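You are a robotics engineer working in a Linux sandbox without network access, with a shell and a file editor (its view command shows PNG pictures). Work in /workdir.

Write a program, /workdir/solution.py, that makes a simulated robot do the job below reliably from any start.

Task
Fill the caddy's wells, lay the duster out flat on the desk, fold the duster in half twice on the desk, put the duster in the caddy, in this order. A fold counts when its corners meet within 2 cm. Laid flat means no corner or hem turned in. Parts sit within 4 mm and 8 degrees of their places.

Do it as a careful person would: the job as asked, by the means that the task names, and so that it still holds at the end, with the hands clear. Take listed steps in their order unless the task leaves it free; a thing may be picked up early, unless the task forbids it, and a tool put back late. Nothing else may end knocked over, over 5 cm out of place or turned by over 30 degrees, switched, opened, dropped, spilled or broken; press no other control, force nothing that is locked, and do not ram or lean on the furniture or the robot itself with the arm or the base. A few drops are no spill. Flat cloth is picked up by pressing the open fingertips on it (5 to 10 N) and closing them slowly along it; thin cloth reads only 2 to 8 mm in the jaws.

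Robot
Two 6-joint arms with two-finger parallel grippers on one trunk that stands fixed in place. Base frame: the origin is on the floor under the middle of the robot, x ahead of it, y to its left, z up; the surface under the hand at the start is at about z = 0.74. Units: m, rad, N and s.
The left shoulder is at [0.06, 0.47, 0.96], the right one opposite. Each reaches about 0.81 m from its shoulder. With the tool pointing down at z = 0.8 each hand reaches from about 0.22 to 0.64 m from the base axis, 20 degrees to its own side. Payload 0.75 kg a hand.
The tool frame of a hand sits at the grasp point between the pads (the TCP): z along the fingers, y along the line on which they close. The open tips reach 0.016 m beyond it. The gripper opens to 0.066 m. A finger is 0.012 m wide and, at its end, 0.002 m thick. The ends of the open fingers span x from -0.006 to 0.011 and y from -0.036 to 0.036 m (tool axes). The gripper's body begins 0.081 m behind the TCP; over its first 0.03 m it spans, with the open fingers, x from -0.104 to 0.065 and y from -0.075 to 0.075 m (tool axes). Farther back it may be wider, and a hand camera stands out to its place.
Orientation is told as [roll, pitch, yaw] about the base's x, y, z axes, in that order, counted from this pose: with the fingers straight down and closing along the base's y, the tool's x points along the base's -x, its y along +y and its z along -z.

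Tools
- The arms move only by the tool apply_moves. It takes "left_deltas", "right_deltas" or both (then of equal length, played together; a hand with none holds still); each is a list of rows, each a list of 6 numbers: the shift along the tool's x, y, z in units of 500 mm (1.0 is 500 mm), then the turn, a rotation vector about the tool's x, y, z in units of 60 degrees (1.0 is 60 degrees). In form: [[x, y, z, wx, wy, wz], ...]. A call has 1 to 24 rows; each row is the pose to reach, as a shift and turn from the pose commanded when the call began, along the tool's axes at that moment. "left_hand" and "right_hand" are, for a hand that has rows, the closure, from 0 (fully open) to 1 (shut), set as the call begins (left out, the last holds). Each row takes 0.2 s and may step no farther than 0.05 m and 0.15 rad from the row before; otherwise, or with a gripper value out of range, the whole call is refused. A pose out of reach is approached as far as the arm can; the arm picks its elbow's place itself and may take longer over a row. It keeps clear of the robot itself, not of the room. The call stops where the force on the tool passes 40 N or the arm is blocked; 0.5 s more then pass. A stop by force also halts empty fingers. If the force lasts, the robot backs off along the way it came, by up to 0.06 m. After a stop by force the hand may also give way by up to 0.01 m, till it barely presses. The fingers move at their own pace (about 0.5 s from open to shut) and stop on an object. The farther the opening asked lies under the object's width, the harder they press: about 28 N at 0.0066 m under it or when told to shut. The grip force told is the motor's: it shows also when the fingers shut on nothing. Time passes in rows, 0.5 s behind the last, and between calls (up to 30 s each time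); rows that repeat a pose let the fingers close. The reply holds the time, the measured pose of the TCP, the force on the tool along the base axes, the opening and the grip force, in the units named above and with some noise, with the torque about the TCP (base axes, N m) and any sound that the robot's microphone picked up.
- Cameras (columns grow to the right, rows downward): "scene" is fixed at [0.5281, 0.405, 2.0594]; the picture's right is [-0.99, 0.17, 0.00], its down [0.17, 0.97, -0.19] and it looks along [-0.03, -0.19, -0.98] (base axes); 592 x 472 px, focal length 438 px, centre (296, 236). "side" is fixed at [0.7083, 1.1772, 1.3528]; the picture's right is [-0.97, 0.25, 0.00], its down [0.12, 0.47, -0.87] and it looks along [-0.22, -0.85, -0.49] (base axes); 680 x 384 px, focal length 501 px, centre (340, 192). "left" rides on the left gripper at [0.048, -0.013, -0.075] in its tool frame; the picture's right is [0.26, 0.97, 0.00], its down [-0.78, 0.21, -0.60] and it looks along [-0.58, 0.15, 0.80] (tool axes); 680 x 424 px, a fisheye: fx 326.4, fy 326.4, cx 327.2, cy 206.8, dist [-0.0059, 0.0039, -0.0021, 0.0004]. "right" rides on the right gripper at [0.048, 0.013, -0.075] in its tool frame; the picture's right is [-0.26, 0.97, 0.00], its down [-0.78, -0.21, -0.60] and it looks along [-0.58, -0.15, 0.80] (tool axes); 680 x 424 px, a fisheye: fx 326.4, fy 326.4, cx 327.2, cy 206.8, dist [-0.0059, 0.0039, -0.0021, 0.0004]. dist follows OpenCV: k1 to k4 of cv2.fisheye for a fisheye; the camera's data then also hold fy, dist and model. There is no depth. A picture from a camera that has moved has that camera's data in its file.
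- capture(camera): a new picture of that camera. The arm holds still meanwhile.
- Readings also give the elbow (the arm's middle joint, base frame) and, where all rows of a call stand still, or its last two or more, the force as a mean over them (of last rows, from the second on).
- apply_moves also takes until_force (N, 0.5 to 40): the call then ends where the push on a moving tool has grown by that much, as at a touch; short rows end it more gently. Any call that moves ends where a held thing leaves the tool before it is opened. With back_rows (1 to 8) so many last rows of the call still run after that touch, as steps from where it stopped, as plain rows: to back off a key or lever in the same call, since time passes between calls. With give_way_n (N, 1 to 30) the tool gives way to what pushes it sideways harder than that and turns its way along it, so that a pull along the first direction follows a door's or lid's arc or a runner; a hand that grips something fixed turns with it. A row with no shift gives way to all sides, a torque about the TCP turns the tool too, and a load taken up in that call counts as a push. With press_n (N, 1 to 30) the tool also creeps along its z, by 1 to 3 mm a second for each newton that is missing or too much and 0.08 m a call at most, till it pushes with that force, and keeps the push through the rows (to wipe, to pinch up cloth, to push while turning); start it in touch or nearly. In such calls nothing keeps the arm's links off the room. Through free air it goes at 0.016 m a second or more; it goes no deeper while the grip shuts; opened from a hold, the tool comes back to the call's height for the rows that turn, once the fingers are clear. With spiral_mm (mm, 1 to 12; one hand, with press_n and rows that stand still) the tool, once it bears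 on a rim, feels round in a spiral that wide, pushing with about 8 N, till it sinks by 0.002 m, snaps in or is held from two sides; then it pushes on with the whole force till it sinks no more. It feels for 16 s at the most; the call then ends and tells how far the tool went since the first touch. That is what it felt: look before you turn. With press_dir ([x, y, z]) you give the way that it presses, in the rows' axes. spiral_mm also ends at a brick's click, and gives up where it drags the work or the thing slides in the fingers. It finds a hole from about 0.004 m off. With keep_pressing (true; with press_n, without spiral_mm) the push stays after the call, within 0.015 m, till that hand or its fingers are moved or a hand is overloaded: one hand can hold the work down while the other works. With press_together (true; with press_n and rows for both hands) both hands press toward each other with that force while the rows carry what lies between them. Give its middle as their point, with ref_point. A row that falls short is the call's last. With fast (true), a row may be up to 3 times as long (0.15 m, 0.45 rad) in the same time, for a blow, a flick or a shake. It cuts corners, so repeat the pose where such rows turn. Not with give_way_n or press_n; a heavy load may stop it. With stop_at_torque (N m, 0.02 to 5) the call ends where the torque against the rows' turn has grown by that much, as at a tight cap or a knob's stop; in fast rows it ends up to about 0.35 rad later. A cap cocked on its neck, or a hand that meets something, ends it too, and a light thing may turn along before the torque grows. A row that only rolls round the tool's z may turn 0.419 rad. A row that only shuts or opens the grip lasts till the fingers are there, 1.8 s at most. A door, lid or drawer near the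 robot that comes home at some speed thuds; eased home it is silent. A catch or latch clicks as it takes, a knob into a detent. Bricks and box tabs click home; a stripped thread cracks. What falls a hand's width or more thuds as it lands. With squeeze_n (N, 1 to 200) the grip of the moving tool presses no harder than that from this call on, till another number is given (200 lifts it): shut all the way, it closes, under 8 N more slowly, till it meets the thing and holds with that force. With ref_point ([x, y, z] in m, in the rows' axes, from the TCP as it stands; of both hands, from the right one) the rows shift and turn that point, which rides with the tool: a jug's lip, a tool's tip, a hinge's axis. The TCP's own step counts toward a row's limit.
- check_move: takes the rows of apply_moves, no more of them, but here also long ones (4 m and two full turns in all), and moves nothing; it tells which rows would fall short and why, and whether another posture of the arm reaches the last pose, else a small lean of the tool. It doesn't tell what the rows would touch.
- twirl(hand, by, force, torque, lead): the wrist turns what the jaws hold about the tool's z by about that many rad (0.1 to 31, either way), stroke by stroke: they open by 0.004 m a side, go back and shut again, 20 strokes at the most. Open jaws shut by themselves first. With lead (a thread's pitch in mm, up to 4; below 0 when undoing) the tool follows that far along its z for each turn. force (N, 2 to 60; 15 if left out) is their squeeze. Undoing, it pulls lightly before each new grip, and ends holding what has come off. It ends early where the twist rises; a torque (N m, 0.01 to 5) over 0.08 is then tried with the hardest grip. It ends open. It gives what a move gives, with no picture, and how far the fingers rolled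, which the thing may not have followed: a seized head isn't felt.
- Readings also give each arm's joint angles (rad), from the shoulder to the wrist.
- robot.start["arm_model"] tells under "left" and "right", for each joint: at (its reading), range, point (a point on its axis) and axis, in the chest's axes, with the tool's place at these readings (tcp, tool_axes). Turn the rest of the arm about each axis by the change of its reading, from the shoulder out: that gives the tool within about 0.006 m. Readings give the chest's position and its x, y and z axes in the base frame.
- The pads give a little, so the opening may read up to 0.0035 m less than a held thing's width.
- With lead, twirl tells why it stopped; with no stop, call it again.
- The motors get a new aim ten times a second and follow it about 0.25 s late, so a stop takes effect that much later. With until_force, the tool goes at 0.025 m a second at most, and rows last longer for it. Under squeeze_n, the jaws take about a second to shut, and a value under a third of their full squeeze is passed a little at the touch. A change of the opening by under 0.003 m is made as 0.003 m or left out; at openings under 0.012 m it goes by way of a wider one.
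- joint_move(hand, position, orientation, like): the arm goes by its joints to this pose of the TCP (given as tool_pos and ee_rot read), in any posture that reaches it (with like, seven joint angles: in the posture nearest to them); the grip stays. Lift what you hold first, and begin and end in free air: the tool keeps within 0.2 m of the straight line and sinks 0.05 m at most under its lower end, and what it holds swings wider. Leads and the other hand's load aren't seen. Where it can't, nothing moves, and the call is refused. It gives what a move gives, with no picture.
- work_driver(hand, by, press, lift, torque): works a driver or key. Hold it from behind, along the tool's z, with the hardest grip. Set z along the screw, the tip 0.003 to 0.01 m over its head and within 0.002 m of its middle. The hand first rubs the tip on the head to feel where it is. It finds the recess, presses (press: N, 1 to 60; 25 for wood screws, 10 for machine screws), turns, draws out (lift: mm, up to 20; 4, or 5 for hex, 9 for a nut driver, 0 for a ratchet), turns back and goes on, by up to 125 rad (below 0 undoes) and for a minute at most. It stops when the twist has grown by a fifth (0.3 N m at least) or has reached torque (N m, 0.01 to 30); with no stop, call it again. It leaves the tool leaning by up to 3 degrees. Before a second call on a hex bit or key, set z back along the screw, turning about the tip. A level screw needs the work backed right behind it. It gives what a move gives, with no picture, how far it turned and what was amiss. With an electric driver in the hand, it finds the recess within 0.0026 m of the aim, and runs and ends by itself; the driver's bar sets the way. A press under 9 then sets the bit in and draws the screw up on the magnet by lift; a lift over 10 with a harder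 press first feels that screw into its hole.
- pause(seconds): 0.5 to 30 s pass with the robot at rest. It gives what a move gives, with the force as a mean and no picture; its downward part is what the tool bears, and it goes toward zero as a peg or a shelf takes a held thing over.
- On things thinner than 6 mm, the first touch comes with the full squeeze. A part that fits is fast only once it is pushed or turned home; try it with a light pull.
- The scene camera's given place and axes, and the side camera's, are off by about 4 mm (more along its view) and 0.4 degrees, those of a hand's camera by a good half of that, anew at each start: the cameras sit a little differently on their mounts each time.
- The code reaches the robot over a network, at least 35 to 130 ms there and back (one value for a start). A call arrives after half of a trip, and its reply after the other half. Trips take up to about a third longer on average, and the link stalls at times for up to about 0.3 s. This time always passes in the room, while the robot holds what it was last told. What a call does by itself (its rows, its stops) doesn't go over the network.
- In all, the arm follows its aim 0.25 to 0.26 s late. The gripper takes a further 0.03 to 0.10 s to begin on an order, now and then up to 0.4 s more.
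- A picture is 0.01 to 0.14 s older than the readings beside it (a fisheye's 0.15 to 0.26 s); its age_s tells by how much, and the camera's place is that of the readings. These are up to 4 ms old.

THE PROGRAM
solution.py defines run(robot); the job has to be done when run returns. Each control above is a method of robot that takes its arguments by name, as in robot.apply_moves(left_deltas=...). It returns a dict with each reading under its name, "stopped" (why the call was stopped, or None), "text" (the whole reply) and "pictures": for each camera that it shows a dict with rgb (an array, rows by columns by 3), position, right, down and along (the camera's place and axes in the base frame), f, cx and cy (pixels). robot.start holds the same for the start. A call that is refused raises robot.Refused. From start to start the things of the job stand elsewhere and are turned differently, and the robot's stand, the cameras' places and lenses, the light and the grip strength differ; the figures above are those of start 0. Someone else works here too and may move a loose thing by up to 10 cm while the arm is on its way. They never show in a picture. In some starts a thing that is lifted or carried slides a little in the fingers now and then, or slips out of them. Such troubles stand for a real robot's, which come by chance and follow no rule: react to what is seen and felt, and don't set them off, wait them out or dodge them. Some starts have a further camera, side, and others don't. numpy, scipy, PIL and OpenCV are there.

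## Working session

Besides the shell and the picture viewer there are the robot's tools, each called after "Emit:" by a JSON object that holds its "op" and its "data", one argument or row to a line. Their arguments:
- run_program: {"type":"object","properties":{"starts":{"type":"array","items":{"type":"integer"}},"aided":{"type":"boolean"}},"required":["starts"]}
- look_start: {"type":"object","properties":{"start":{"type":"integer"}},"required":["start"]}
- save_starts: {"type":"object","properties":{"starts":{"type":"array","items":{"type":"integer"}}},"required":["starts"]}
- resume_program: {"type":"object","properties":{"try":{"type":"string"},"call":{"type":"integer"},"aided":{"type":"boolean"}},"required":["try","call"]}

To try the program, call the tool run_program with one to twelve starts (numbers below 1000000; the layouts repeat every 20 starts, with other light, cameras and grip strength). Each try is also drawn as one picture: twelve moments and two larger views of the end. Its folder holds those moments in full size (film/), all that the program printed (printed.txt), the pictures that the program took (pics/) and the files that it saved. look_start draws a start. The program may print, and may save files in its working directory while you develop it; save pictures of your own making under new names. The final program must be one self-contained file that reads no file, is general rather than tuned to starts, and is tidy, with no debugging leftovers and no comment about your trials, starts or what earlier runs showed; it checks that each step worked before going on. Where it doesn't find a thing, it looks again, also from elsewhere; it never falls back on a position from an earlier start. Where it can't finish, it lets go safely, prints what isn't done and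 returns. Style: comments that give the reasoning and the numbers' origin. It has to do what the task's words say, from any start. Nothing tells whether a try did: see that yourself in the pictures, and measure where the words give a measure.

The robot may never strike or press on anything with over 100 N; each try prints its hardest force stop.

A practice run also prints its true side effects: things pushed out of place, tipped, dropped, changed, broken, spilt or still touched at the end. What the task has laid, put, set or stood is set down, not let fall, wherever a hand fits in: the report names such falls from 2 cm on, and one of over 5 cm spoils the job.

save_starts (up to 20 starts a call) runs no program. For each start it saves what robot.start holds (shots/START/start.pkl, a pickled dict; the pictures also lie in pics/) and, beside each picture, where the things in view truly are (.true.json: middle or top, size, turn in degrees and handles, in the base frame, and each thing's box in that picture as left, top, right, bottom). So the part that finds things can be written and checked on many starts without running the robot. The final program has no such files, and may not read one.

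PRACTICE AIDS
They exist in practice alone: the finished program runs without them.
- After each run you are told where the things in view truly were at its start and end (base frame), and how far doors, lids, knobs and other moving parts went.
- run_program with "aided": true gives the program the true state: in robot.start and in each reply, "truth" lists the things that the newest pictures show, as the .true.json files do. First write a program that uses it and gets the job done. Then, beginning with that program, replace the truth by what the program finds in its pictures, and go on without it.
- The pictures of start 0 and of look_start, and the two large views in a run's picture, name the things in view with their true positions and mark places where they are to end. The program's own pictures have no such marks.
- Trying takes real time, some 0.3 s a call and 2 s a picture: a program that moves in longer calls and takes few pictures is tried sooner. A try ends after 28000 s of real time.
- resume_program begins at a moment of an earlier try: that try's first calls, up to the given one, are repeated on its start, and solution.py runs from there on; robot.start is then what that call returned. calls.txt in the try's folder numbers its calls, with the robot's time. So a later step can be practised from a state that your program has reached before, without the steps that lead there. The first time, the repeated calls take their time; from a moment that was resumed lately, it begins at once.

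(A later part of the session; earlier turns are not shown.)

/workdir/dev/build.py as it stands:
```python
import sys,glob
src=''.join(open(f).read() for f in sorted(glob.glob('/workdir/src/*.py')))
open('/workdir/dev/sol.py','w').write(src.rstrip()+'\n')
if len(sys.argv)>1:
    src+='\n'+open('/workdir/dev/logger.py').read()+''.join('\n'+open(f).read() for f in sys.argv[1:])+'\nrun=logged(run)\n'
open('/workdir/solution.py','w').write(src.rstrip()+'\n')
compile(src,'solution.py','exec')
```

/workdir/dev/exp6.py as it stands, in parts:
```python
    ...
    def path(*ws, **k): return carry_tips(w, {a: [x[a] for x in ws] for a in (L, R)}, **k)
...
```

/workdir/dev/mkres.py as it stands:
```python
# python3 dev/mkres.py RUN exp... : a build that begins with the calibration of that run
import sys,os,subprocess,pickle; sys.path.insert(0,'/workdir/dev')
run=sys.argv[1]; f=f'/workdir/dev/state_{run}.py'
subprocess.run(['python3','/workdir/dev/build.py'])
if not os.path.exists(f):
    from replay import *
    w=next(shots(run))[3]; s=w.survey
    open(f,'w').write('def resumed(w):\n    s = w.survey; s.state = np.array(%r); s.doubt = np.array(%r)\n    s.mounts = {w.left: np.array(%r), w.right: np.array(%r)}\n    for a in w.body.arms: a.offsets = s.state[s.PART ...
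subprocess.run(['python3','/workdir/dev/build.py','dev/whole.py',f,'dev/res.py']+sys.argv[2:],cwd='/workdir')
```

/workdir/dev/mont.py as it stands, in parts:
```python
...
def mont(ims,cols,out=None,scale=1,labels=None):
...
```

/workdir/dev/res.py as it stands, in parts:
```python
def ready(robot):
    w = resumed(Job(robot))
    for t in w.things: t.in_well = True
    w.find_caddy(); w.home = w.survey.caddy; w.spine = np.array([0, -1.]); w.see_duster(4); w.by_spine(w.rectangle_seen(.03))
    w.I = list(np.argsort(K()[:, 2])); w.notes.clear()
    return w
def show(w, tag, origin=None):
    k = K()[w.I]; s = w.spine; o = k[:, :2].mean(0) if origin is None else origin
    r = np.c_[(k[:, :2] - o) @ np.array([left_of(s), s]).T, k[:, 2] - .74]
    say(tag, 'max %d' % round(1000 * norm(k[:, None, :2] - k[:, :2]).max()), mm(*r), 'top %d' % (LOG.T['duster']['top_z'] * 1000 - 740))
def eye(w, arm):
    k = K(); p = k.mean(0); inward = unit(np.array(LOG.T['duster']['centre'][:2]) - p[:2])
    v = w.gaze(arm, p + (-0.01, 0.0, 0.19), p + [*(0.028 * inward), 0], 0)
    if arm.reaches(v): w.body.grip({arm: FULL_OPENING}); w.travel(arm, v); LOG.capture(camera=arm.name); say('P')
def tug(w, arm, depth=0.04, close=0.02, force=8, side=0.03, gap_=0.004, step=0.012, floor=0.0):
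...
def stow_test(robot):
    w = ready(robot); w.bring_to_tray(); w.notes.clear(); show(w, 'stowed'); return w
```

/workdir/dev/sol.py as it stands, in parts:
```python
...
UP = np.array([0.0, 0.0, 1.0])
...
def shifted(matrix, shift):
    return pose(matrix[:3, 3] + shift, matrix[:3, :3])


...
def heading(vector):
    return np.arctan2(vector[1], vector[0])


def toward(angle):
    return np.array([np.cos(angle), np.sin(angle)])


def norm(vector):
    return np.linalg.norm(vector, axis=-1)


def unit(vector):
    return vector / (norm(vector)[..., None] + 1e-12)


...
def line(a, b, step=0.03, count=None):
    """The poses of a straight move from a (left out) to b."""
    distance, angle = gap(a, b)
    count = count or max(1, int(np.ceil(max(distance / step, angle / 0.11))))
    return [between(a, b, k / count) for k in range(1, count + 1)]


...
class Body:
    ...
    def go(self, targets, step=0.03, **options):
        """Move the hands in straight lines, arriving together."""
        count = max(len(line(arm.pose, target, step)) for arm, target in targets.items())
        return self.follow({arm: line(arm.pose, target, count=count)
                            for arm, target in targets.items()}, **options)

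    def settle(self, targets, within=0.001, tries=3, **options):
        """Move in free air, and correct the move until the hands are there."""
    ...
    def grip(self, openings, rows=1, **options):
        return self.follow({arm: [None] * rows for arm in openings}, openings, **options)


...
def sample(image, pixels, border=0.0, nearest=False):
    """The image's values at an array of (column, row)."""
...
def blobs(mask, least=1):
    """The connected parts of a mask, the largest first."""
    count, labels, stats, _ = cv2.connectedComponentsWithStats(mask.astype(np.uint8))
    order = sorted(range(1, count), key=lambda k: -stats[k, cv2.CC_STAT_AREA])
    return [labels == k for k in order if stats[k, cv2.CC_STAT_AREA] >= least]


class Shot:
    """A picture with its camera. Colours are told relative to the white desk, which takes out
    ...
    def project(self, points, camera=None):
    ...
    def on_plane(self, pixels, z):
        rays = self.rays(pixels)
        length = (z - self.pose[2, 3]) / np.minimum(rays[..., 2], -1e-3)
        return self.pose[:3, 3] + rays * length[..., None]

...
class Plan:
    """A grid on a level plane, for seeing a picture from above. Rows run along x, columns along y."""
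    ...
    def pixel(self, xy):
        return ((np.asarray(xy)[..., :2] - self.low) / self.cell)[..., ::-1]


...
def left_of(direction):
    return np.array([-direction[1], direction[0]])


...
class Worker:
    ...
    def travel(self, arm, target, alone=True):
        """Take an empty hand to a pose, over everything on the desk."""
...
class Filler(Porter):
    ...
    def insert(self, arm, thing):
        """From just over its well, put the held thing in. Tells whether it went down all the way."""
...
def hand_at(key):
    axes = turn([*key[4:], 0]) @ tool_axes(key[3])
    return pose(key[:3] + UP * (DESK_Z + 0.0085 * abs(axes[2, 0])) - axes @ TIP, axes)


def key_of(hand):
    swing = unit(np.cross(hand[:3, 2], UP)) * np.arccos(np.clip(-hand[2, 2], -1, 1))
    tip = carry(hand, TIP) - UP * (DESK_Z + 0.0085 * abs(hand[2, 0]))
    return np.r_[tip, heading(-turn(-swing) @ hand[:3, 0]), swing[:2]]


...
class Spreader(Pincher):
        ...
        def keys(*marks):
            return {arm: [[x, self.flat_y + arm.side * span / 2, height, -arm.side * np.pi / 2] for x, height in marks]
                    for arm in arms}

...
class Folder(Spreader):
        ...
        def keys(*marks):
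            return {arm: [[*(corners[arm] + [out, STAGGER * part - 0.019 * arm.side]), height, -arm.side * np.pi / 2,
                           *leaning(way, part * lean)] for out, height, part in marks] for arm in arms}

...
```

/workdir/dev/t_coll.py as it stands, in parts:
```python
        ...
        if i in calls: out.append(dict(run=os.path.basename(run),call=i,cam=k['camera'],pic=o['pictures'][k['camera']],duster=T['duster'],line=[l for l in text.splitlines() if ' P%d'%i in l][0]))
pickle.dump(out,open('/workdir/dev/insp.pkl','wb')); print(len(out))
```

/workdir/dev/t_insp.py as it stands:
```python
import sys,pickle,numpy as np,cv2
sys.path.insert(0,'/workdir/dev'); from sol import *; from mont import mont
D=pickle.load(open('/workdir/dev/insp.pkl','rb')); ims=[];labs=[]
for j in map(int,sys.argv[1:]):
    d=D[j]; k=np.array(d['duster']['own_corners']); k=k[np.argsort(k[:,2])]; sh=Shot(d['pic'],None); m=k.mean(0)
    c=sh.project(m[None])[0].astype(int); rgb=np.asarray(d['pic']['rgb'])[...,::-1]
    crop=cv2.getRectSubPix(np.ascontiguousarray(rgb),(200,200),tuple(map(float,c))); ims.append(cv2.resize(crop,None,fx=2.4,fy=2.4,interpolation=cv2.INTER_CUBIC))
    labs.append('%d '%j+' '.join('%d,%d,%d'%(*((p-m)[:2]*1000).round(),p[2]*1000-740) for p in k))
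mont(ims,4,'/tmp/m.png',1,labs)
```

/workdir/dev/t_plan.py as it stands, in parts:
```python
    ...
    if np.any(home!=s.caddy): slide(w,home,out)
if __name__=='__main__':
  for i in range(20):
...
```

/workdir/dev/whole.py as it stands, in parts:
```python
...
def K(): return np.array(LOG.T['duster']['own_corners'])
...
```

Emit:
{"op": "resume_program", "data": {
  "try": "031_start334",
  "call": 309,
  "aided": true
}}

```text
start 334: the program ran to its end; ended at 420 s after 38 calls; force stops 0; side effects: none; picture: runs/035_start334/film.png
truly, at the start (base frame, m): caddy middle [0.583, -0.068, 0.76], turned -129.0 degrees; polish bottle middle [0.316, -0.163, 0.797], turned -113.0 degrees; pot brush middle [0.443, -0.306, 0.776], turned -15.0 degrees; pumice block middle [0.295, -0.258, 0.775], turned 180.0 degrees; dry sponge middle [0.323, 0.055, 0.782], turned -166.0 degrees; duster middle [0.455, 0.308, 0.762], its own corners [[0.571, 0.35, 0.763], [0.491, 0.399, 0.743], [0.388, 0.233, 0.744], [0.54, 0.206, 0.743]], 29% lying open; desk top [0.599, 0.14, 0.74], turned 90.0 degrees; caddy top [0.557, -0.047, 0.745], turned -129.0 degrees
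truly, at the end (base frame, m): caddy middle [0.503, -0.322, 0.76], turned 121.0 degrees; polish bottle middle [0.464, -0.457, 0.802], turned 179.0 degrees; pot brush middle [0.428, -0.399, 0.781], turned -40.0 degrees; pumice block middle [0.396, -0.341, 0.78], turned 120.0 degrees; dry sponge middle [0.366, -0.29, 0.787], turned 121.0 degrees; duster middle [0.534, -0.311, 0.758], its own corners [[0.431, -0.297, 0.754], [0.428, -0.299, 0.748], [0.433, -0.323, 0.772], [0.427, -0.311, 0.758]], 27% lying open; desk top [0.599, 0.14, 0.74], turned 90.0 degrees; caddy top [0.533, -0.305, 0.745], turned 121.0 degrees
 26   406s pinched w10.4 max 27 (-2,-4,3) (4,-11,9) (-1,0,14) (-1,15,28) top 49
 28   412s drawn w9.2 max 25 (2,-9,8) (6,-8,14) (-5,2,18) (-3,15,33) top 57
 30   415s stowed max 26 (3,-8,8) (6,-8,14) (-4,2,18) (-5,15,32) top 49
 35   420s P
```

```bash
cd /workdir/dev; python3 - <<'EOF'
import pickle,numpy as np
D=pickle.load(open('insp.pkl','rb')); print(D[0].keys())
for j,d in enumerate(D):
    k=np.array(d['duster']['own_corners']); p=d['pic']; m=k.mean(0); e=np.array(p['position'])-m
    if np.linalg.norm(e[:2])<0.05: print(j,d.get('run','')[-3:],round(1000*np.linalg.norm(k[:,None,:2]-k[:,:2]).max()),round(k[:,2].min()*1000-740),end=' | ')
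EOF
python3 t_insp.py 94 96 98 100 102 104 106 108 110 112 114 116
```

```text
dict_keys(['run', 'call', 'cam', 'pic', 'duster', 'line'])
0 320 66 3 | 2 320 259 3 | 4 320 51 3 | 6 321 53 3 | 10 321 101 3 | 14 321 54 3 | 16 322 42 3 | 18 322 62 3 | 20 322 36 3 | 22 322 49 3 | 26 324 41 3 | 28 324 44 3 | 30 324 37 3 | 32 324 50 4 | 34 324 39 3 | 36 329 60 4 | 38 329 46 7 | 40 329 42 3 | 42 329 48 3 | 44 330 39 3 | 46 330 48 8 | 48 330 39 3 | 50 330 62 3 | 52 330 33 3 | 54 330 51 4 | 56 332 46 3 | 58 332 56 3 | 60 332 55 5 | 62 332 57 3 | 64 334 49 3 | 66 334 53 3 | 68 334 81 3 | 70 334 50 3 | 72 334 41 3 | 74 334 56 3 | 76 337 55 3 | 78 337 293 3 | 80 337 61 3 | 82 337 46 5 | 86 338 37 3 | 88 338 80 3 | 90 338 51 7 | 92 338 51 3 | 94 340 39 3 | 95 340 53 8 | 96 340 34 5 | 97 340 38 4 | 98 340 51 8 | 99 341 53 3 | 100 341 49 3 | 101 341 42 3 | 102 341 45 8 | 103 342 49 3 | 104 343 39 5 | 105 343 43 8 | 106 343 38 6 | 107 343 42 8 | 108 343 48 6 | 109 343 459 9 | 110 344 39 4 | 111 344 29 3 | 112 345 32 3 | 113 345 47 8 | 114 345 48 3 | 115 345 37 3 | 116 345 37 8 | 117 347 33 3 | 118 347 49 5 | 119 347 42 3 | 120 348 41 3 | 121 348 48 8 | 122 348 41 3 | 123 348 33 8 | 124 348 32 3 | 125 348 37 8 | 126 349 48 3 | 127 349 48 3 | 128 350 53 3 | 129 350 42 3 | 130 350 40 3 | 131 351 34 4 | 132 351 45 8 | 133 351 33 3 | 134 351 47 3 | 
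```

View /tmp/m.png

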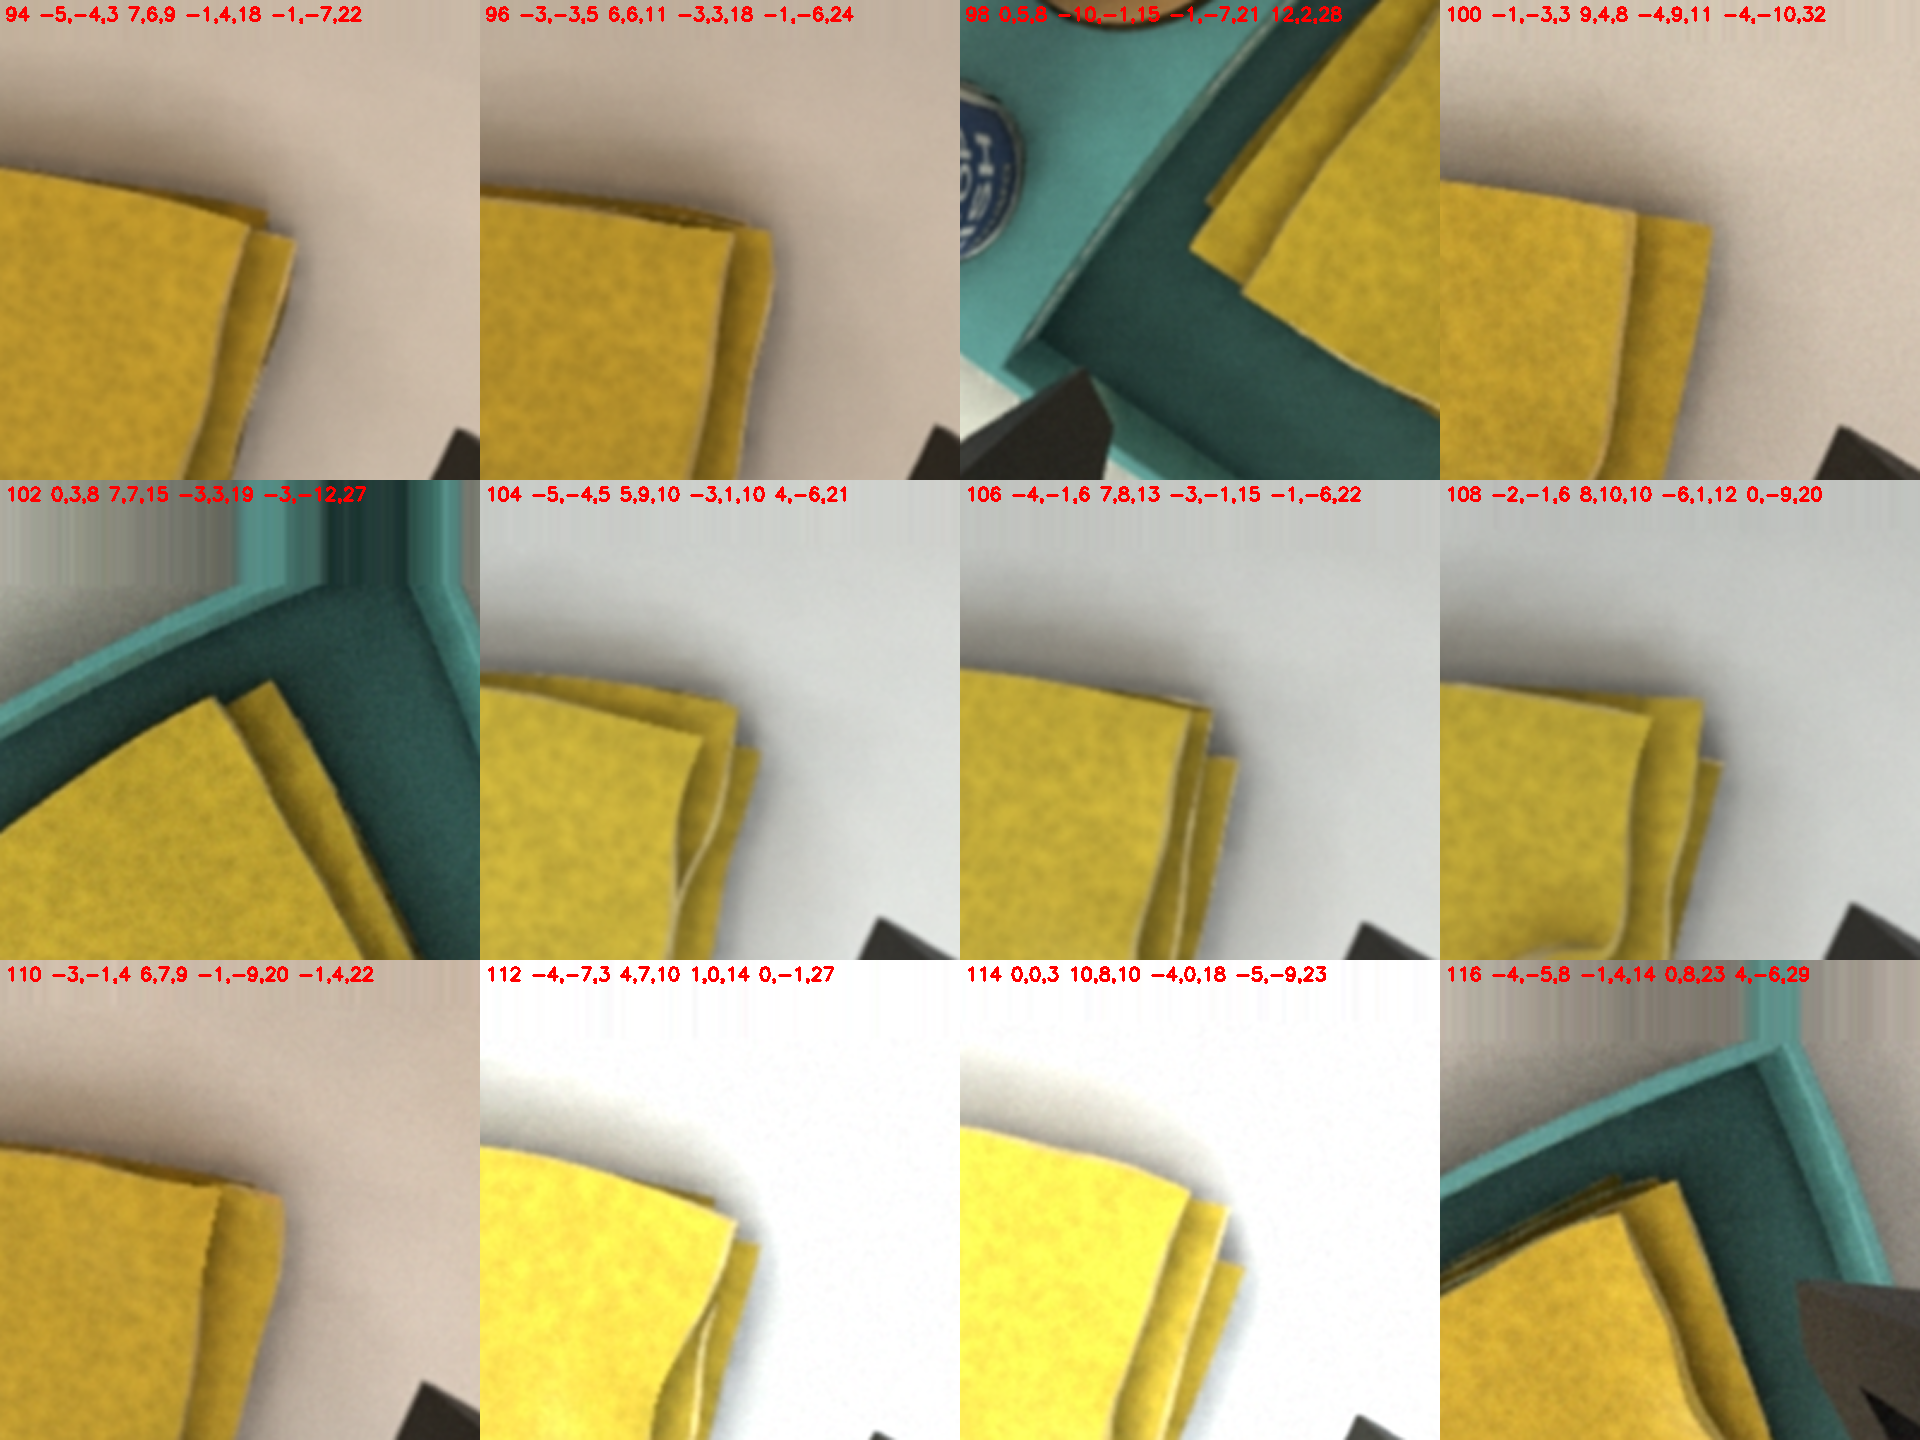

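```bash
cd /workdir; cat > dev/e.py <<'EOF'
V = dict(bite=.045, first=-.35, keys=lambda end: ((-0.17, 0.075, -.8), (end - 0.015, 0.075, -.8), (end, 0.05, -.6), (end, 0.02, -.45)))
def run(robot): eye(w := stow_test(robot), w.right)
EOF
python3 dev/mkres.py 031_start334 dev/e.py; sed -n 1,50p src/35_solids.py; grep -n "def hand_points" -A16 src/*.py | head -30
```

```text
# ---------------------------------------------------------------------------------------------
# Solids, for keeping the hands off what they aren't to touch
# ---------------------------------------------------------------------------------------------
def lattice(low, high, step):
    """Points that fill a box, no farther apart than step."""
    marks = [np.linspace(a, b, int(np.ceil((b - a) / step)) + 1) for a, b in zip(low, high)]
    return np.array(list(itertools.product(*marks)))


# In the tool's frame: the fingers' rail, the block beside it, the camera, and the wrist's motors.
# The outer measures are the task's; their division was read from pictures of the hand.
HAND_BODY = np.vstack([lattice((-0.033, -0.078, -0.111), (0.033, 0.078, -0.081), 0.018),
                       lattice((-0.108, -0.026, -0.111), (-0.05, 0.026, -0.081), 0.018),
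                       lattice((0.035, -0.032, -0.1), (0.066, 0.032, -0.068), 0.016),
                       lattice((-0.035, -0.035, -0.23), (0.035, 0.035, -0.13), 0.035)])
# A finger is a wedge, 12 by 2 mm at its end and about 40 by 42 mm at the rail.
FINGER = np.array([(x, y, TIP_LENGTH - back) for back in np.arange(0, 0.097, 0.008)
                   for x in (-0.006 - 0.1 * back, 0.006 + 0.2 * back) for y in (0, 0.002 + 0.42 * back)])


def hand_points(opening):
    finger = FINGER + [0, opening / 2, 0]
    return np.vstack([HAND_BODY, finger, finger * [1, -1, 1]])


class Solid:
    """A box or a cylinder. Its pose is that of its foot's middle."""

    def __init__(self, where, size, is_round=False):
        self.pose, self.size, self.is_round = where, np.asarray(size, float), is_round

    def distance(self, points):
        out = np.abs(carry(inverse(self.pose), points) - UP * self.size[2] / 2)
        if self.is_round:
            out = np.stack([norm(out[..., :2]), 0 * out[..., 0], out[..., 2]], -1)
        out = out - self.size / 2
        return norm(np.maximum(out, 0)) + np.minimum(out.max(-1), 0)


def clearance(points, poses, solids):
    """The least distance to any of the solids that points get when carried through these poses."""
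    swept = np.vstack([carry(where, points) for where in poses])
    return min([solid.distance(swept).min() for solid in solids], default=1.0)


# The slab that the arms are bolted to, with 5 mm to spare.
STAND = Solid(pose([-0.105, 0, 0.78]), (0.6, 1.4, 0.14))
DESK = Solid(pose([0.6, 0, 0]), (2, 3, DESK_Z))


src/35_solids.py:21:def hand_points(opening):
src/35_solids.py-22-    finger = FINGER + [0, opening / 2, 0]
src/35_solids.py-23-    return np.vstack([HAND_BODY, finger, finger * [1, -1, 1]])
src/35_solids.py-24-
src/35_solids.py-25-
src/35_solids.py-26-class Solid:
src/35_solids.py-27-    """A box or a cylinder. Its pose is that of its foot's middle."""
src/35_solids.py-28-
src/35_solids.py-29-    def __init__(self, where, size, is_round=False):
src/35_solids.py-30-        self.pose, self.size, self.is_round = where, np.asarray(size, float), is_round
src/35_solids.py-31-
src/35_solids.py-32-    def distance(self, points):
src/35_solids.py-33-        out = np.abs(carry(inverse(self.pose), points) - UP * self.size[2] / 2)
src/35_solids.py-34-        if self.is_round:
src/35_solids.py-35-            out = np.stack([norm(out[..., :2]), 0 * out[..., 0], out[..., 2]], -1)
src/35_solids.py-36-        out = out - self.size / 2
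src/35_solids.py-37-        return norm(np.maximum(out, 0)) + np.minimum(out.max(-1), 0)
```

Emit:
{"op": "resume_program", "data": {
  "try": "031_start334",
  "call": 309,
  "aided": true
}}

```text
start 334: the program ran to its end; ended at 421 s after 38 calls; force stops 0; side effects: none; picture: runs/036_start334/film.png
truly, at the start (base frame, m): caddy middle [0.583, -0.068, 0.76], turned -129.0 degrees; polish bottle middle [0.316, -0.163, 0.797], turned -113.0 degrees; pot brush middle [0.443, -0.306, 0.776], turned -15.0 degrees; pumice block middle [0.295, -0.258, 0.775], turned 180.0 degrees; dry sponge middle [0.323, 0.055, 0.782], turned -166.0 degrees; duster middle [0.455, 0.308, 0.762], its own corners [[0.571, 0.35, 0.763], [0.491, 0.399, 0.743], [0.388, 0.233, 0.744], [0.54, 0.206, 0.743]], 29% lying open; desk top [0.599, 0.14, 0.74], turned 90.0 degrees; caddy top [0.557, -0.047, 0.745], turned -129.0 degrees
truly, at the end (base frame, m): caddy middle [0.503, -0.322, 0.76], turned 121.0 degrees; polish bottle middle [0.464, -0.457, 0.802], turned 179.0 degrees; pot brush middle [0.428, -0.399, 0.781], turned -40.0 degrees; pumice block middle [0.396, -0.341, 0.78], turned 120.0 degrees; dry sponge middle [0.366, -0.29, 0.787], turned 121.0 degrees; duster middle [0.538, -0.317, 0.758], its own corners [[0.433, -0.31, 0.754], [0.432, -0.312, 0.748], [0.435, -0.33, 0.771], [0.43, -0.323, 0.759]], 26% lying open; desk top [0.599, 0.14, 0.74], turned 90.0 degrees; caddy top [0.533, -0.305, 0.745], turned 121.0 degrees
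 26   406s pinched w11.5 max 27 (-2,-3,3) (5,-12,9) (-2,0,14) (-1,15,28) top 46
 28   413s drawn w8.5 max 20 (2,-6,8) (6,-7,14) (-5,2,19) (-3,11,32) top 58
 30   416s stowed max 20 (3,-6,8) (5,-7,14) (-4,2,19) (-4,11,31) top 49
 35   421s P
```

```bash
cd /workdir; sed -n 120,190p src/30_camera.py
```

```text
        return found, pixels + across * offset[:, None], across

    def shows(self, points, camera=None):
        return sample(self.hidden, self.project(points, camera), 1, nearest=True) == 0


class Plan:
    """A grid on a level plane, for seeing a picture from above. Rows run along x, columns along y."""

    def __init__(self, low, high, cell):
        self.low, self.cell = np.asarray(low, float), cell
        self.xy = np.dstack(np.meshgrid(np.arange(low[0], high[0], cell),
                                        np.arange(low[1], high[1], cell), indexing="ij"))

    def view(self, shot, image, z, border=0.0):
        points = np.dstack([self.xy, np.full(self.xy.shape[:2], z)])
        return sample(image, shot.project(points), border)

    def place(self, column_row):
        return self.low + np.asarray(column_row, float)[..., ::-1] * self.cell

    def pixel(self, xy):
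        return ((np.asarray(xy)[..., :2] - self.low) / self.cell)[..., ::-1]


# An edge is three arrays: points, tangents, and normals toward the side where the image is higher.
def straight_edge(a, b, normal, step, trim=0.0):
    a, b = np.asarray(a, float), np.asarray(b, float)
    count = max(3, int(norm(b - a) / step))
    parts = trim + (1 - 2 * trim) * (np.arange(count)[:, None] + 0.5) / count
    return a + parts * (b - a), np.tile(unit(b - a), (count, 1)), np.tile(normal, (count, 1))


def joined(edges):
    return tuple(np.vstack(part) for part in zip(*edges))


def carried(matrix, edge):
    return carry(matrix, edge[0]), edge[1] @ matrix[:3, :3].T, edge[2] @ matrix[:3, :3].T


def rectangle(centre, size):
    return np.asarray(centre) + np.array([[-1, -1], [1, -1], [1, 1], [-1, 1]]) * size / 2


def rim(centre, size, z, step):
    """The rim of a round (size: one diameter) or square hole, with normals pointing outward."""
    if len(size) == 1:
        angles = np.linspace(0, 2 * np.pi, int(np.pi * size[0] / step), endpoint=False)
        out = np.c_[np.cos(angles), np.sin(angles), 0 * angles]
        return np.r_[centre, z] + out * size[0] / 2, np.cross(UP, out), out
    corners = np.c_[rectangle(centre, size), np.full(4, z)]
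    return joined(straight_edge(a, b, np.cross(unit(b - a), UP), step, 0.08)
                  for a, b in zip(corners, np.roll(corners, -1, 0)))


def box_outline(size, eye, step, least_slant):
    """The outline of a box that stands on z = 0, seen from eye, with normals pointing inward.
    Edges of a face that is seen at less than a slant are left out: it mirrors the desk."""
    half, edges = np.asarray(size) / 2, []
    middle = UP * half[2]
    for k, si, sj in itertools.product(range(3), (-1, 1), (-1, 1)):
        i, j = (k + 1) % 3, (k + 2) % 3
        out = si * np.eye(3)[i] + sj * np.eye(3)[j]
        mid, along = middle + out * half, np.eye(3)[k] * half[k]
        slants = (unit((eye - mid) * np.abs(out)) * out)[[i, j]]
        if slants.min() <= 0 and slants.max() > least_slant:
            edges.append(straight_edge(mid - along, mid + along, -out, step, 0.04))
    return joined(edges)
```

```bash
cd /workdir; cat >> dev/res.py <<'EOF'
def brush(w, arm, inside=0.06, side=0.025, h=0.018, by=0.01):
    k = K()[w.I][:, :2]; s = w.spine; mid = np.array(LOG.T['duster']['centre'][:2]); o = k.mean(0)
    across = left_of(s) * np.sign(left_of(s) @ (mid - o)); p = o + across * side + s * inside; yaw = 0
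    w.body.grip({arm: 0}); w.travel(arm, hand_at(np.r_[p, 0.06, yaw, 0, 0])); w.body.settle({arm: hand_at(np.r_[p, 0.045, yaw, 0, 0])}, 0.001, 2)
    w.body.go({arm: hand_at(np.r_[p, h, yaw, 0, 0])}, step=0.007, rest=1); show(w, ' down h%.1f' % (key_of(arm.pose)[2] * 1000), o)
    w.body.go({arm: hand_at(np.r_[p - s * by, h, yaw, 0, 0])}, step=0.004, rest=1); show(w, ' moved h%.1f %.1f' % (key_of(arm.pose)[2] * 1000, (p - key_of(arm.pose)[:2]) @ s * 1000), o)
    w.body.go({arm: shifted(arm.pose, UP * 0.04)}, step=0.01); show(w, 'brushed', o)
EOF
cat > dev/e.py <<'EOF'
def run(robot):
    w = ready(robot); show(w, 'start')
    brush(w, w.left, 0.11, h=0.022); brush(w, w.left, 0.11, h=0.017); brush(w, w.left, 0.04, h=0.017)
    tug(w, w.left, close=0.021, force=5); eye(w, w.left)
EOF
python3 dev/mkres.py 031_start334 dev/e.py
```

```text
(no output)
```

Emit:
{"op": "resume_program", "data": {
  "try": "031_start334",
  "call": 309,
  "aided": true
}}

```text
start 334: the program ran to its end; ended at 421 s after 47 calls; force stops 0; side effects: none; picture: runs/037_start334/film.png
truly, at the start (base frame, m): caddy middle [0.583, -0.068, 0.76], turned -129.0 degrees; polish bottle middle [0.316, -0.163, 0.797], turned -113.0 degrees; pot brush middle [0.443, -0.306, 0.776], turned -15.0 degrees; pumice block middle [0.295, -0.258, 0.775], turned 180.0 degrees; dry sponge middle [0.323, 0.055, 0.782], turned -166.0 degrees; duster middle [0.455, 0.308, 0.762], its own corners [[0.571, 0.35, 0.763], [0.491, 0.399, 0.743], [0.388, 0.233, 0.744], [0.54, 0.206, 0.743]], 29% lying open; desk top [0.599, 0.14, 0.74], turned 90.0 degrees; caddy top [0.557, -0.047, 0.745], turned -129.0 degrees
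truly, at the end (base frame, m): caddy middle [0.503, -0.322, 0.76], turned 121.0 degrees; polish bottle middle [0.464, -0.457, 0.802], turned 179.0 degrees; pot brush middle [0.428, -0.399, 0.781], turned -40.0 degrees; pumice block middle [0.396, -0.341, 0.78], turned 120.0 degrees; dry sponge middle [0.366, -0.29, 0.787], turned 121.0 degrees; duster middle [0.435, 0.314, 0.752], its own corners [[0.378, 0.406, 0.749], [0.368, 0.399, 0.743], [0.369, 0.385, 0.766], [0.368, 0.398, 0.754]], 28% lying open; desk top [0.599, 0.14, 0.74], turned 90.0 degrees; caddy top [0.533, -0.305, 0.745], turned 121.0 degrees
  2   366s start max 24 (-4,-2,3) (4,-10,9) (-1,0,14) (0,13,24) top 44
  8   376s  down h21.2 max 24 (-4,-2,3) (4,-10,9) (-1,0,14) (0,13,24) top 44
  9   377s  moved h21.4 9.4 max 22 (-3,-4,3) (5,-11,9) (0,-1,14) (2,11,24) top 44
 10   379s brushed max 23 (-3,-4,3) (5,-11,9) (0,-1,14) (1,11,24) top 44
 16   386s  down h16.6 max 24 (-4,-3,3) (4,-10,9) (0,0,14) (0,13,24) top 44
 17   388s  moved h17.0 8.3 max 23 (2,-10,3) (10,-17,9) (4,-7,14) (5,5,24) top 44
 18   389s brushed max 23 (3,-11,3) (11,-18,9) (5,-8,14) (6,4,24) top 44
 25   398s  down h17.0 max 23 (-3,-3,3) (4,-9,10) (-1,1,16) (-1,13,19) top 44
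 26   399s  moved h18.3 8.3 max 23 (2,-12,3) (10,-19,10) (4,-9,16) (3,3,20) top 44
 27   401s brushed max 23 (2,-12,3) (10,-19,9) (4,-9,14) (3,3,25) top 44
 35   411s  down f-6/7 h7.4 max 22 (-2,-2,3) (6,-8,11) (0,1,14) (1,13,20) top 44
 36   412s  w37 max 21 (-3,-4,3) (6,-10,11) (0,-1,14) (0,10,19) top 44
 37   414s  w30 max 18 (-3,-5,3) (7,-10,11) (-1,-3,15) (1,7,19) top 45
 38   415s  w22 max 15 (-2,-7,3) (8,-8,14) (1,-4,17) (1,5,19) top 45
 39   416s tugged max 23 (-4,-9,3) (6,-16,9) (-4,-8,14) (-3,5,26) top 44
 44   421s P
```

```bash
cd /workdir/dev; cat > gap0.py <<'EOF'
def corners_seen(shot, corner, inward, floor, layers, P={}):
    cell = 0.0007
    grid = Plan((-0.04, -0.04), (0.06, 0.06), cell)
    axes = np.array([toward(heading(inward) + side * np.pi / 4) for side in (-1, 1)])
    top_z, low_z = floor + layers * 0.0055, floor + 0.008
    pixels = shot.project(np.dstack([corner + grid.xy @ axes, np.full(grid.xy.shape[:2], top_z)]))
    cloth = np.clip((sample(np.where(shot.hidden, 0, shot.yellow).astype(np.float32), pixels) - 0.15) / 0.2, 0, 1)
    patches = blobs(cloth > 0.5)
    if not patches:
        return None
    light = np.log(sample(shot.colour.sum(2).astype(np.float32), pixels)) + P.get('sil', 2) * cloth
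    light = cv2.GaussianBlur(light, (0, 0), P.get('blur', 0.7))
    hems = []
    for axis in (0, 1):
        fall = np.clip((np.roll(light, -2, axis) - np.roll(light, 2, axis)) / P.get('step', 0.1), -1, 1)
        best = []
        for angle in np.linspace(-0.42, 0.42, 13):
            kernel = np.zeros((61, 61), np.float32)
            cv2.line(kernel, *[tuple(int(x) for x in np.round(30 + reach * toward(angle))) for reach in (2, P.get('len', 24))], 1)
            best.append(cv2.filter2D(fall, -1, (kernel.T if axis else kernel) / kernel.sum(), borderType=cv2.BORDER_CONSTANT))
        hems.append(np.max(best, 0))
    score = np.minimum(*hems) * patches[0]
    spots = blobs(score > min(P.get('least', 0.7), 0.9 * score.max()))
    top = max((grid.xy[spot].mean(0) for spot in spots), key=np.sum)
    places = grid.xy[patches[0]]
    tips = np.array([places[np.argmin(places @ toward(angle))] for angle in np.linspace(0.45, np.pi / 2 - 0.45, 5)])
    tips = tips[norm(tips - top) > 0.003]
    out = [np.r_[corner + top @ axes, top_z]] + [shot.on_plane(shot.project(np.r_[corner + tip @ axes, top_z][None]), low_z)[0] for tip in tips]
    return np.array(out), light, score, grid, top, tips
EOF
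cat > t_gap.py <<'EOF'
import sys,pickle,numpy as np,cv2
sys.path.insert(0,'/workdir/dev'); from sol import *; from mont import mont
exec(open('/workdir/dev/gap0.py').read())
D=pickle.load(open('/workdir/dev/insp.pkl','rb')); rng=np.random.default_rng(0); S=[]
for j,d in enumerate(D):
    k=np.array(d['duster']['own_corners']); m=k.mean(0); e=np.array(d['pic']['position'])-m; true=norm(k[:,None,:2]-k[:,:2]).max()
    if norm(e[:2])>0.05 or true>.06: continue
    sh=Shot(d['pic'],None); S.append((j,sh,k,m,unit(np.array(d['duster']['centre'][:2])-m[:2]),.745 if k[:,2].min()>.7465 and 'right'==d['cam'] else .74,true))
def test(P,show=False):
    R=[];ims=[];labs=[]
    for j,sh,k,m,inw,floor,true in S:
        out,light,score,grid,top,tips=corners_seen(sh,m[:2],inw,floor,4,P); est=norm(out[:,None,:2]-out[:,:2]).max(); R.append((j,true*1000,est*1000))
        if show and abs(est-true)>show:
            im=cv2.cvtColor(np.uint8(np.clip((light-np.percentile(light,90))*300+220,0,255)),cv2.COLOR_GRAY2BGR); im[score>.7]=(255,0,255); im=cv2.resize(im,None,fx=2.5,fy=2.5)
            for p,c in [(top,(0,0,255))]+[(t,(0,255,0)) for t in tips]: cv2.circle(im,tuple(np.int32(grid.pixel(p)*2.5)),4,c,1)
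            axes=np.array([toward(heading(inw)+s*np.pi/4) for s in(-1,1)]); kk=(k[np.argsort(k[:,2]),:2]); kk=(kk-kk[3])@axes.T+top
            for n,p in enumerate(kk): cv2.putText(im,str(n+1),tuple(np.int32(grid.pixel(p)*2.5)+[-4,4]),0,.4,(255,128,0),1)
            ims.append(im); labs.append('%d t%.0f e%.0f'%R[-1])
    R=np.array(R); e=R[:,2]-R[:,1]; print(P,len(R),'bias %.1f mad %.1f sd %.1f'%(np.median(e),1.48*np.median(abs(e-np.median(e))),e.std()),'under3',(e<-3).sum(),'over3',(e>3).sum())
    if ims: mont(ims[:15],5,'/tmp/m.png',1,labs[:15])
    return R
if __name__=='__main__':
    R=test({},.003); print(' '.join('%d:%.0f/%.0f'%tuple(r) for r in R[np.argsort(R[:,1])]))
EOF
python3 t_gap.py
```

```text
<string>:11: RuntimeWarning: divide by zero encountered in log
<string>:15: RuntimeWarning: invalid value encountered in subtract
Traceback (most recent call last):
  File "/workdir/dev/t_gap.py", line 23, in <module>
    R=test({},.003); print(' '.join('%d:%.0f/%.0f'%tuple(r) for r in R[np.argsort(R[:,1])]))
  File "/workdir/dev/t_gap.py", line 12, in test
    out,light,score,grid,top,tips=corners_seen(sh,m[:2],inw,floor,4,P); est=norm(out[:,None,:2]-out[:,:2]).max(); R.append((j,true*1000,est*1000))
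                                  ~~~~~~~~~~~~^^^^^^^^^^^^^^^^^^^^^^^^
  File "<string>", line 24, in corners_seen
ValueError: max() iterable argument is empty
```

View /tmp/m.png

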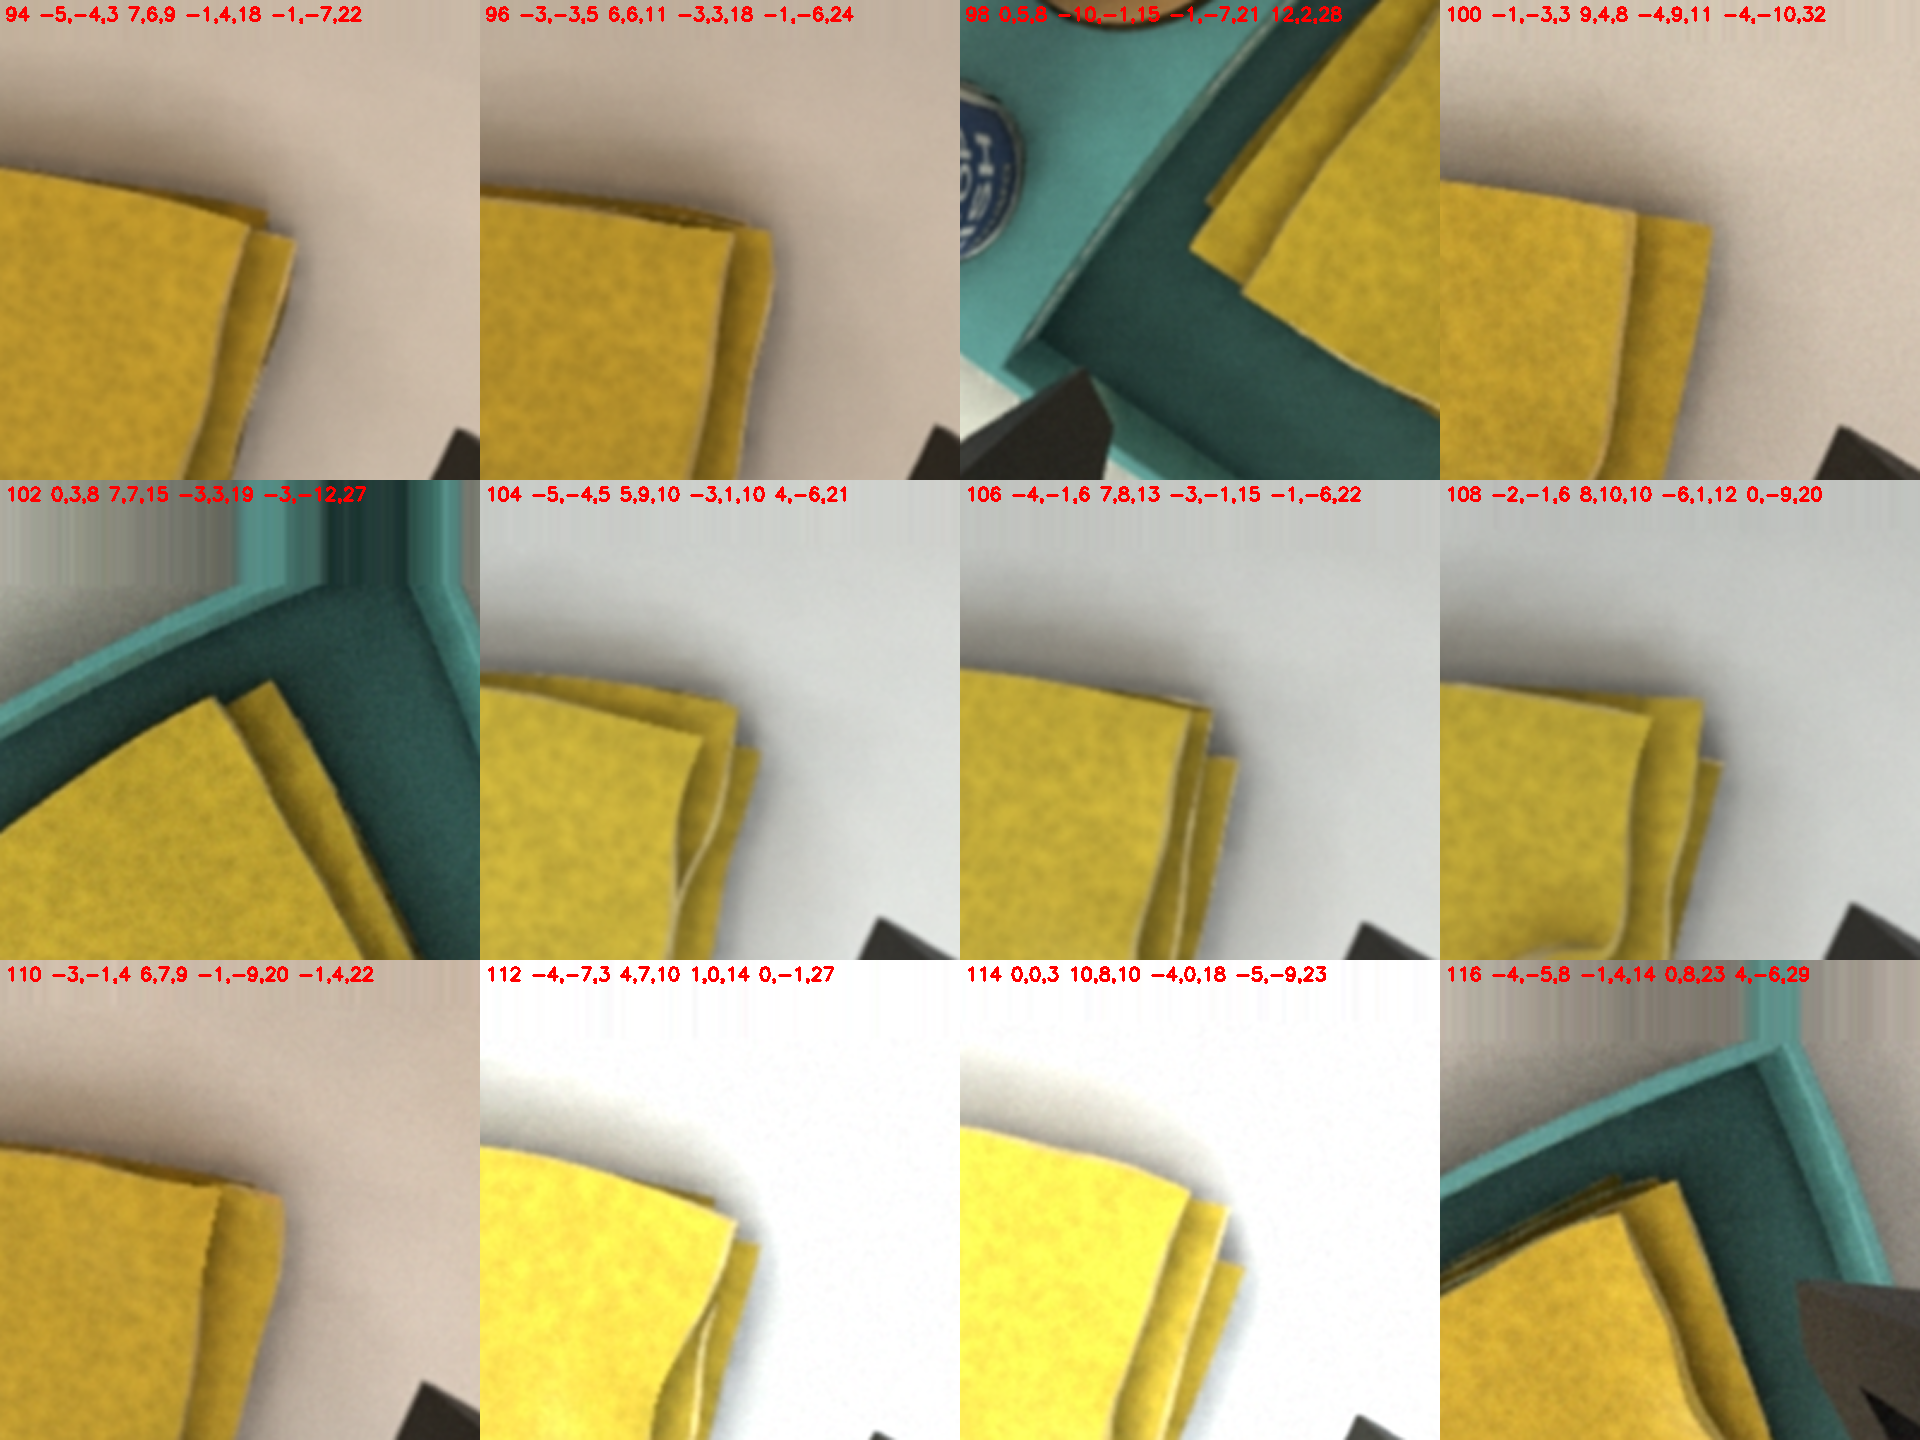

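```bash
cd /workdir/dev; sed -i 's/pixels)) + P.get/pixels) + 0.05) + P.get/' gap0.py; python3 t_gap.py
```

```text
{} 81 bias -0.6 mad 2.7 sd 8.0 under3 27 over3 8
111:12/12 124:13/12 117:14/12 96:14/9 52:14/14 123:14/6 30:14/17 20:14/12 115:14/11 40:14/39 131:14/15 116:15/15 97:15/11 133:16/17 34:16/19 94:16/11 104:16/15 120:16/16 119:16/12 106:16/17 112:16/17 125:16/17 86:16/10 130:16/10 107:17/15 26:17/18 129:17/16 134:17/17 28:17/15 48:17/22 101:17/10 110:17/15 44:17/13 122:18/8 100:18/18 16:18/6 105:19/20 72:19/14 99:19/18 121:20/19 32:20/21 56:20/19 14:20/18 132:20/21 103:20/18 42:20/50 126:20/19 22:20/21 102:21/15 82:21/21 38:21/21 108:21/11 113:21/21 127:21/22 46:22/23 118:22/13 98:22/16 92:23/53 114:23/22 54:23/21 66:23/18 4:23/8 6:23/24 128:23/19 70:23/11 64:24/23 90:24/23 80:25/29 36:25/25 76:25/14 95:25/19 58:26/19 62:26/26 60:26/26 74:27/13 50:29/29 0:29/25 18:30/18 88:34/57 68:35/47 10:40/57
```

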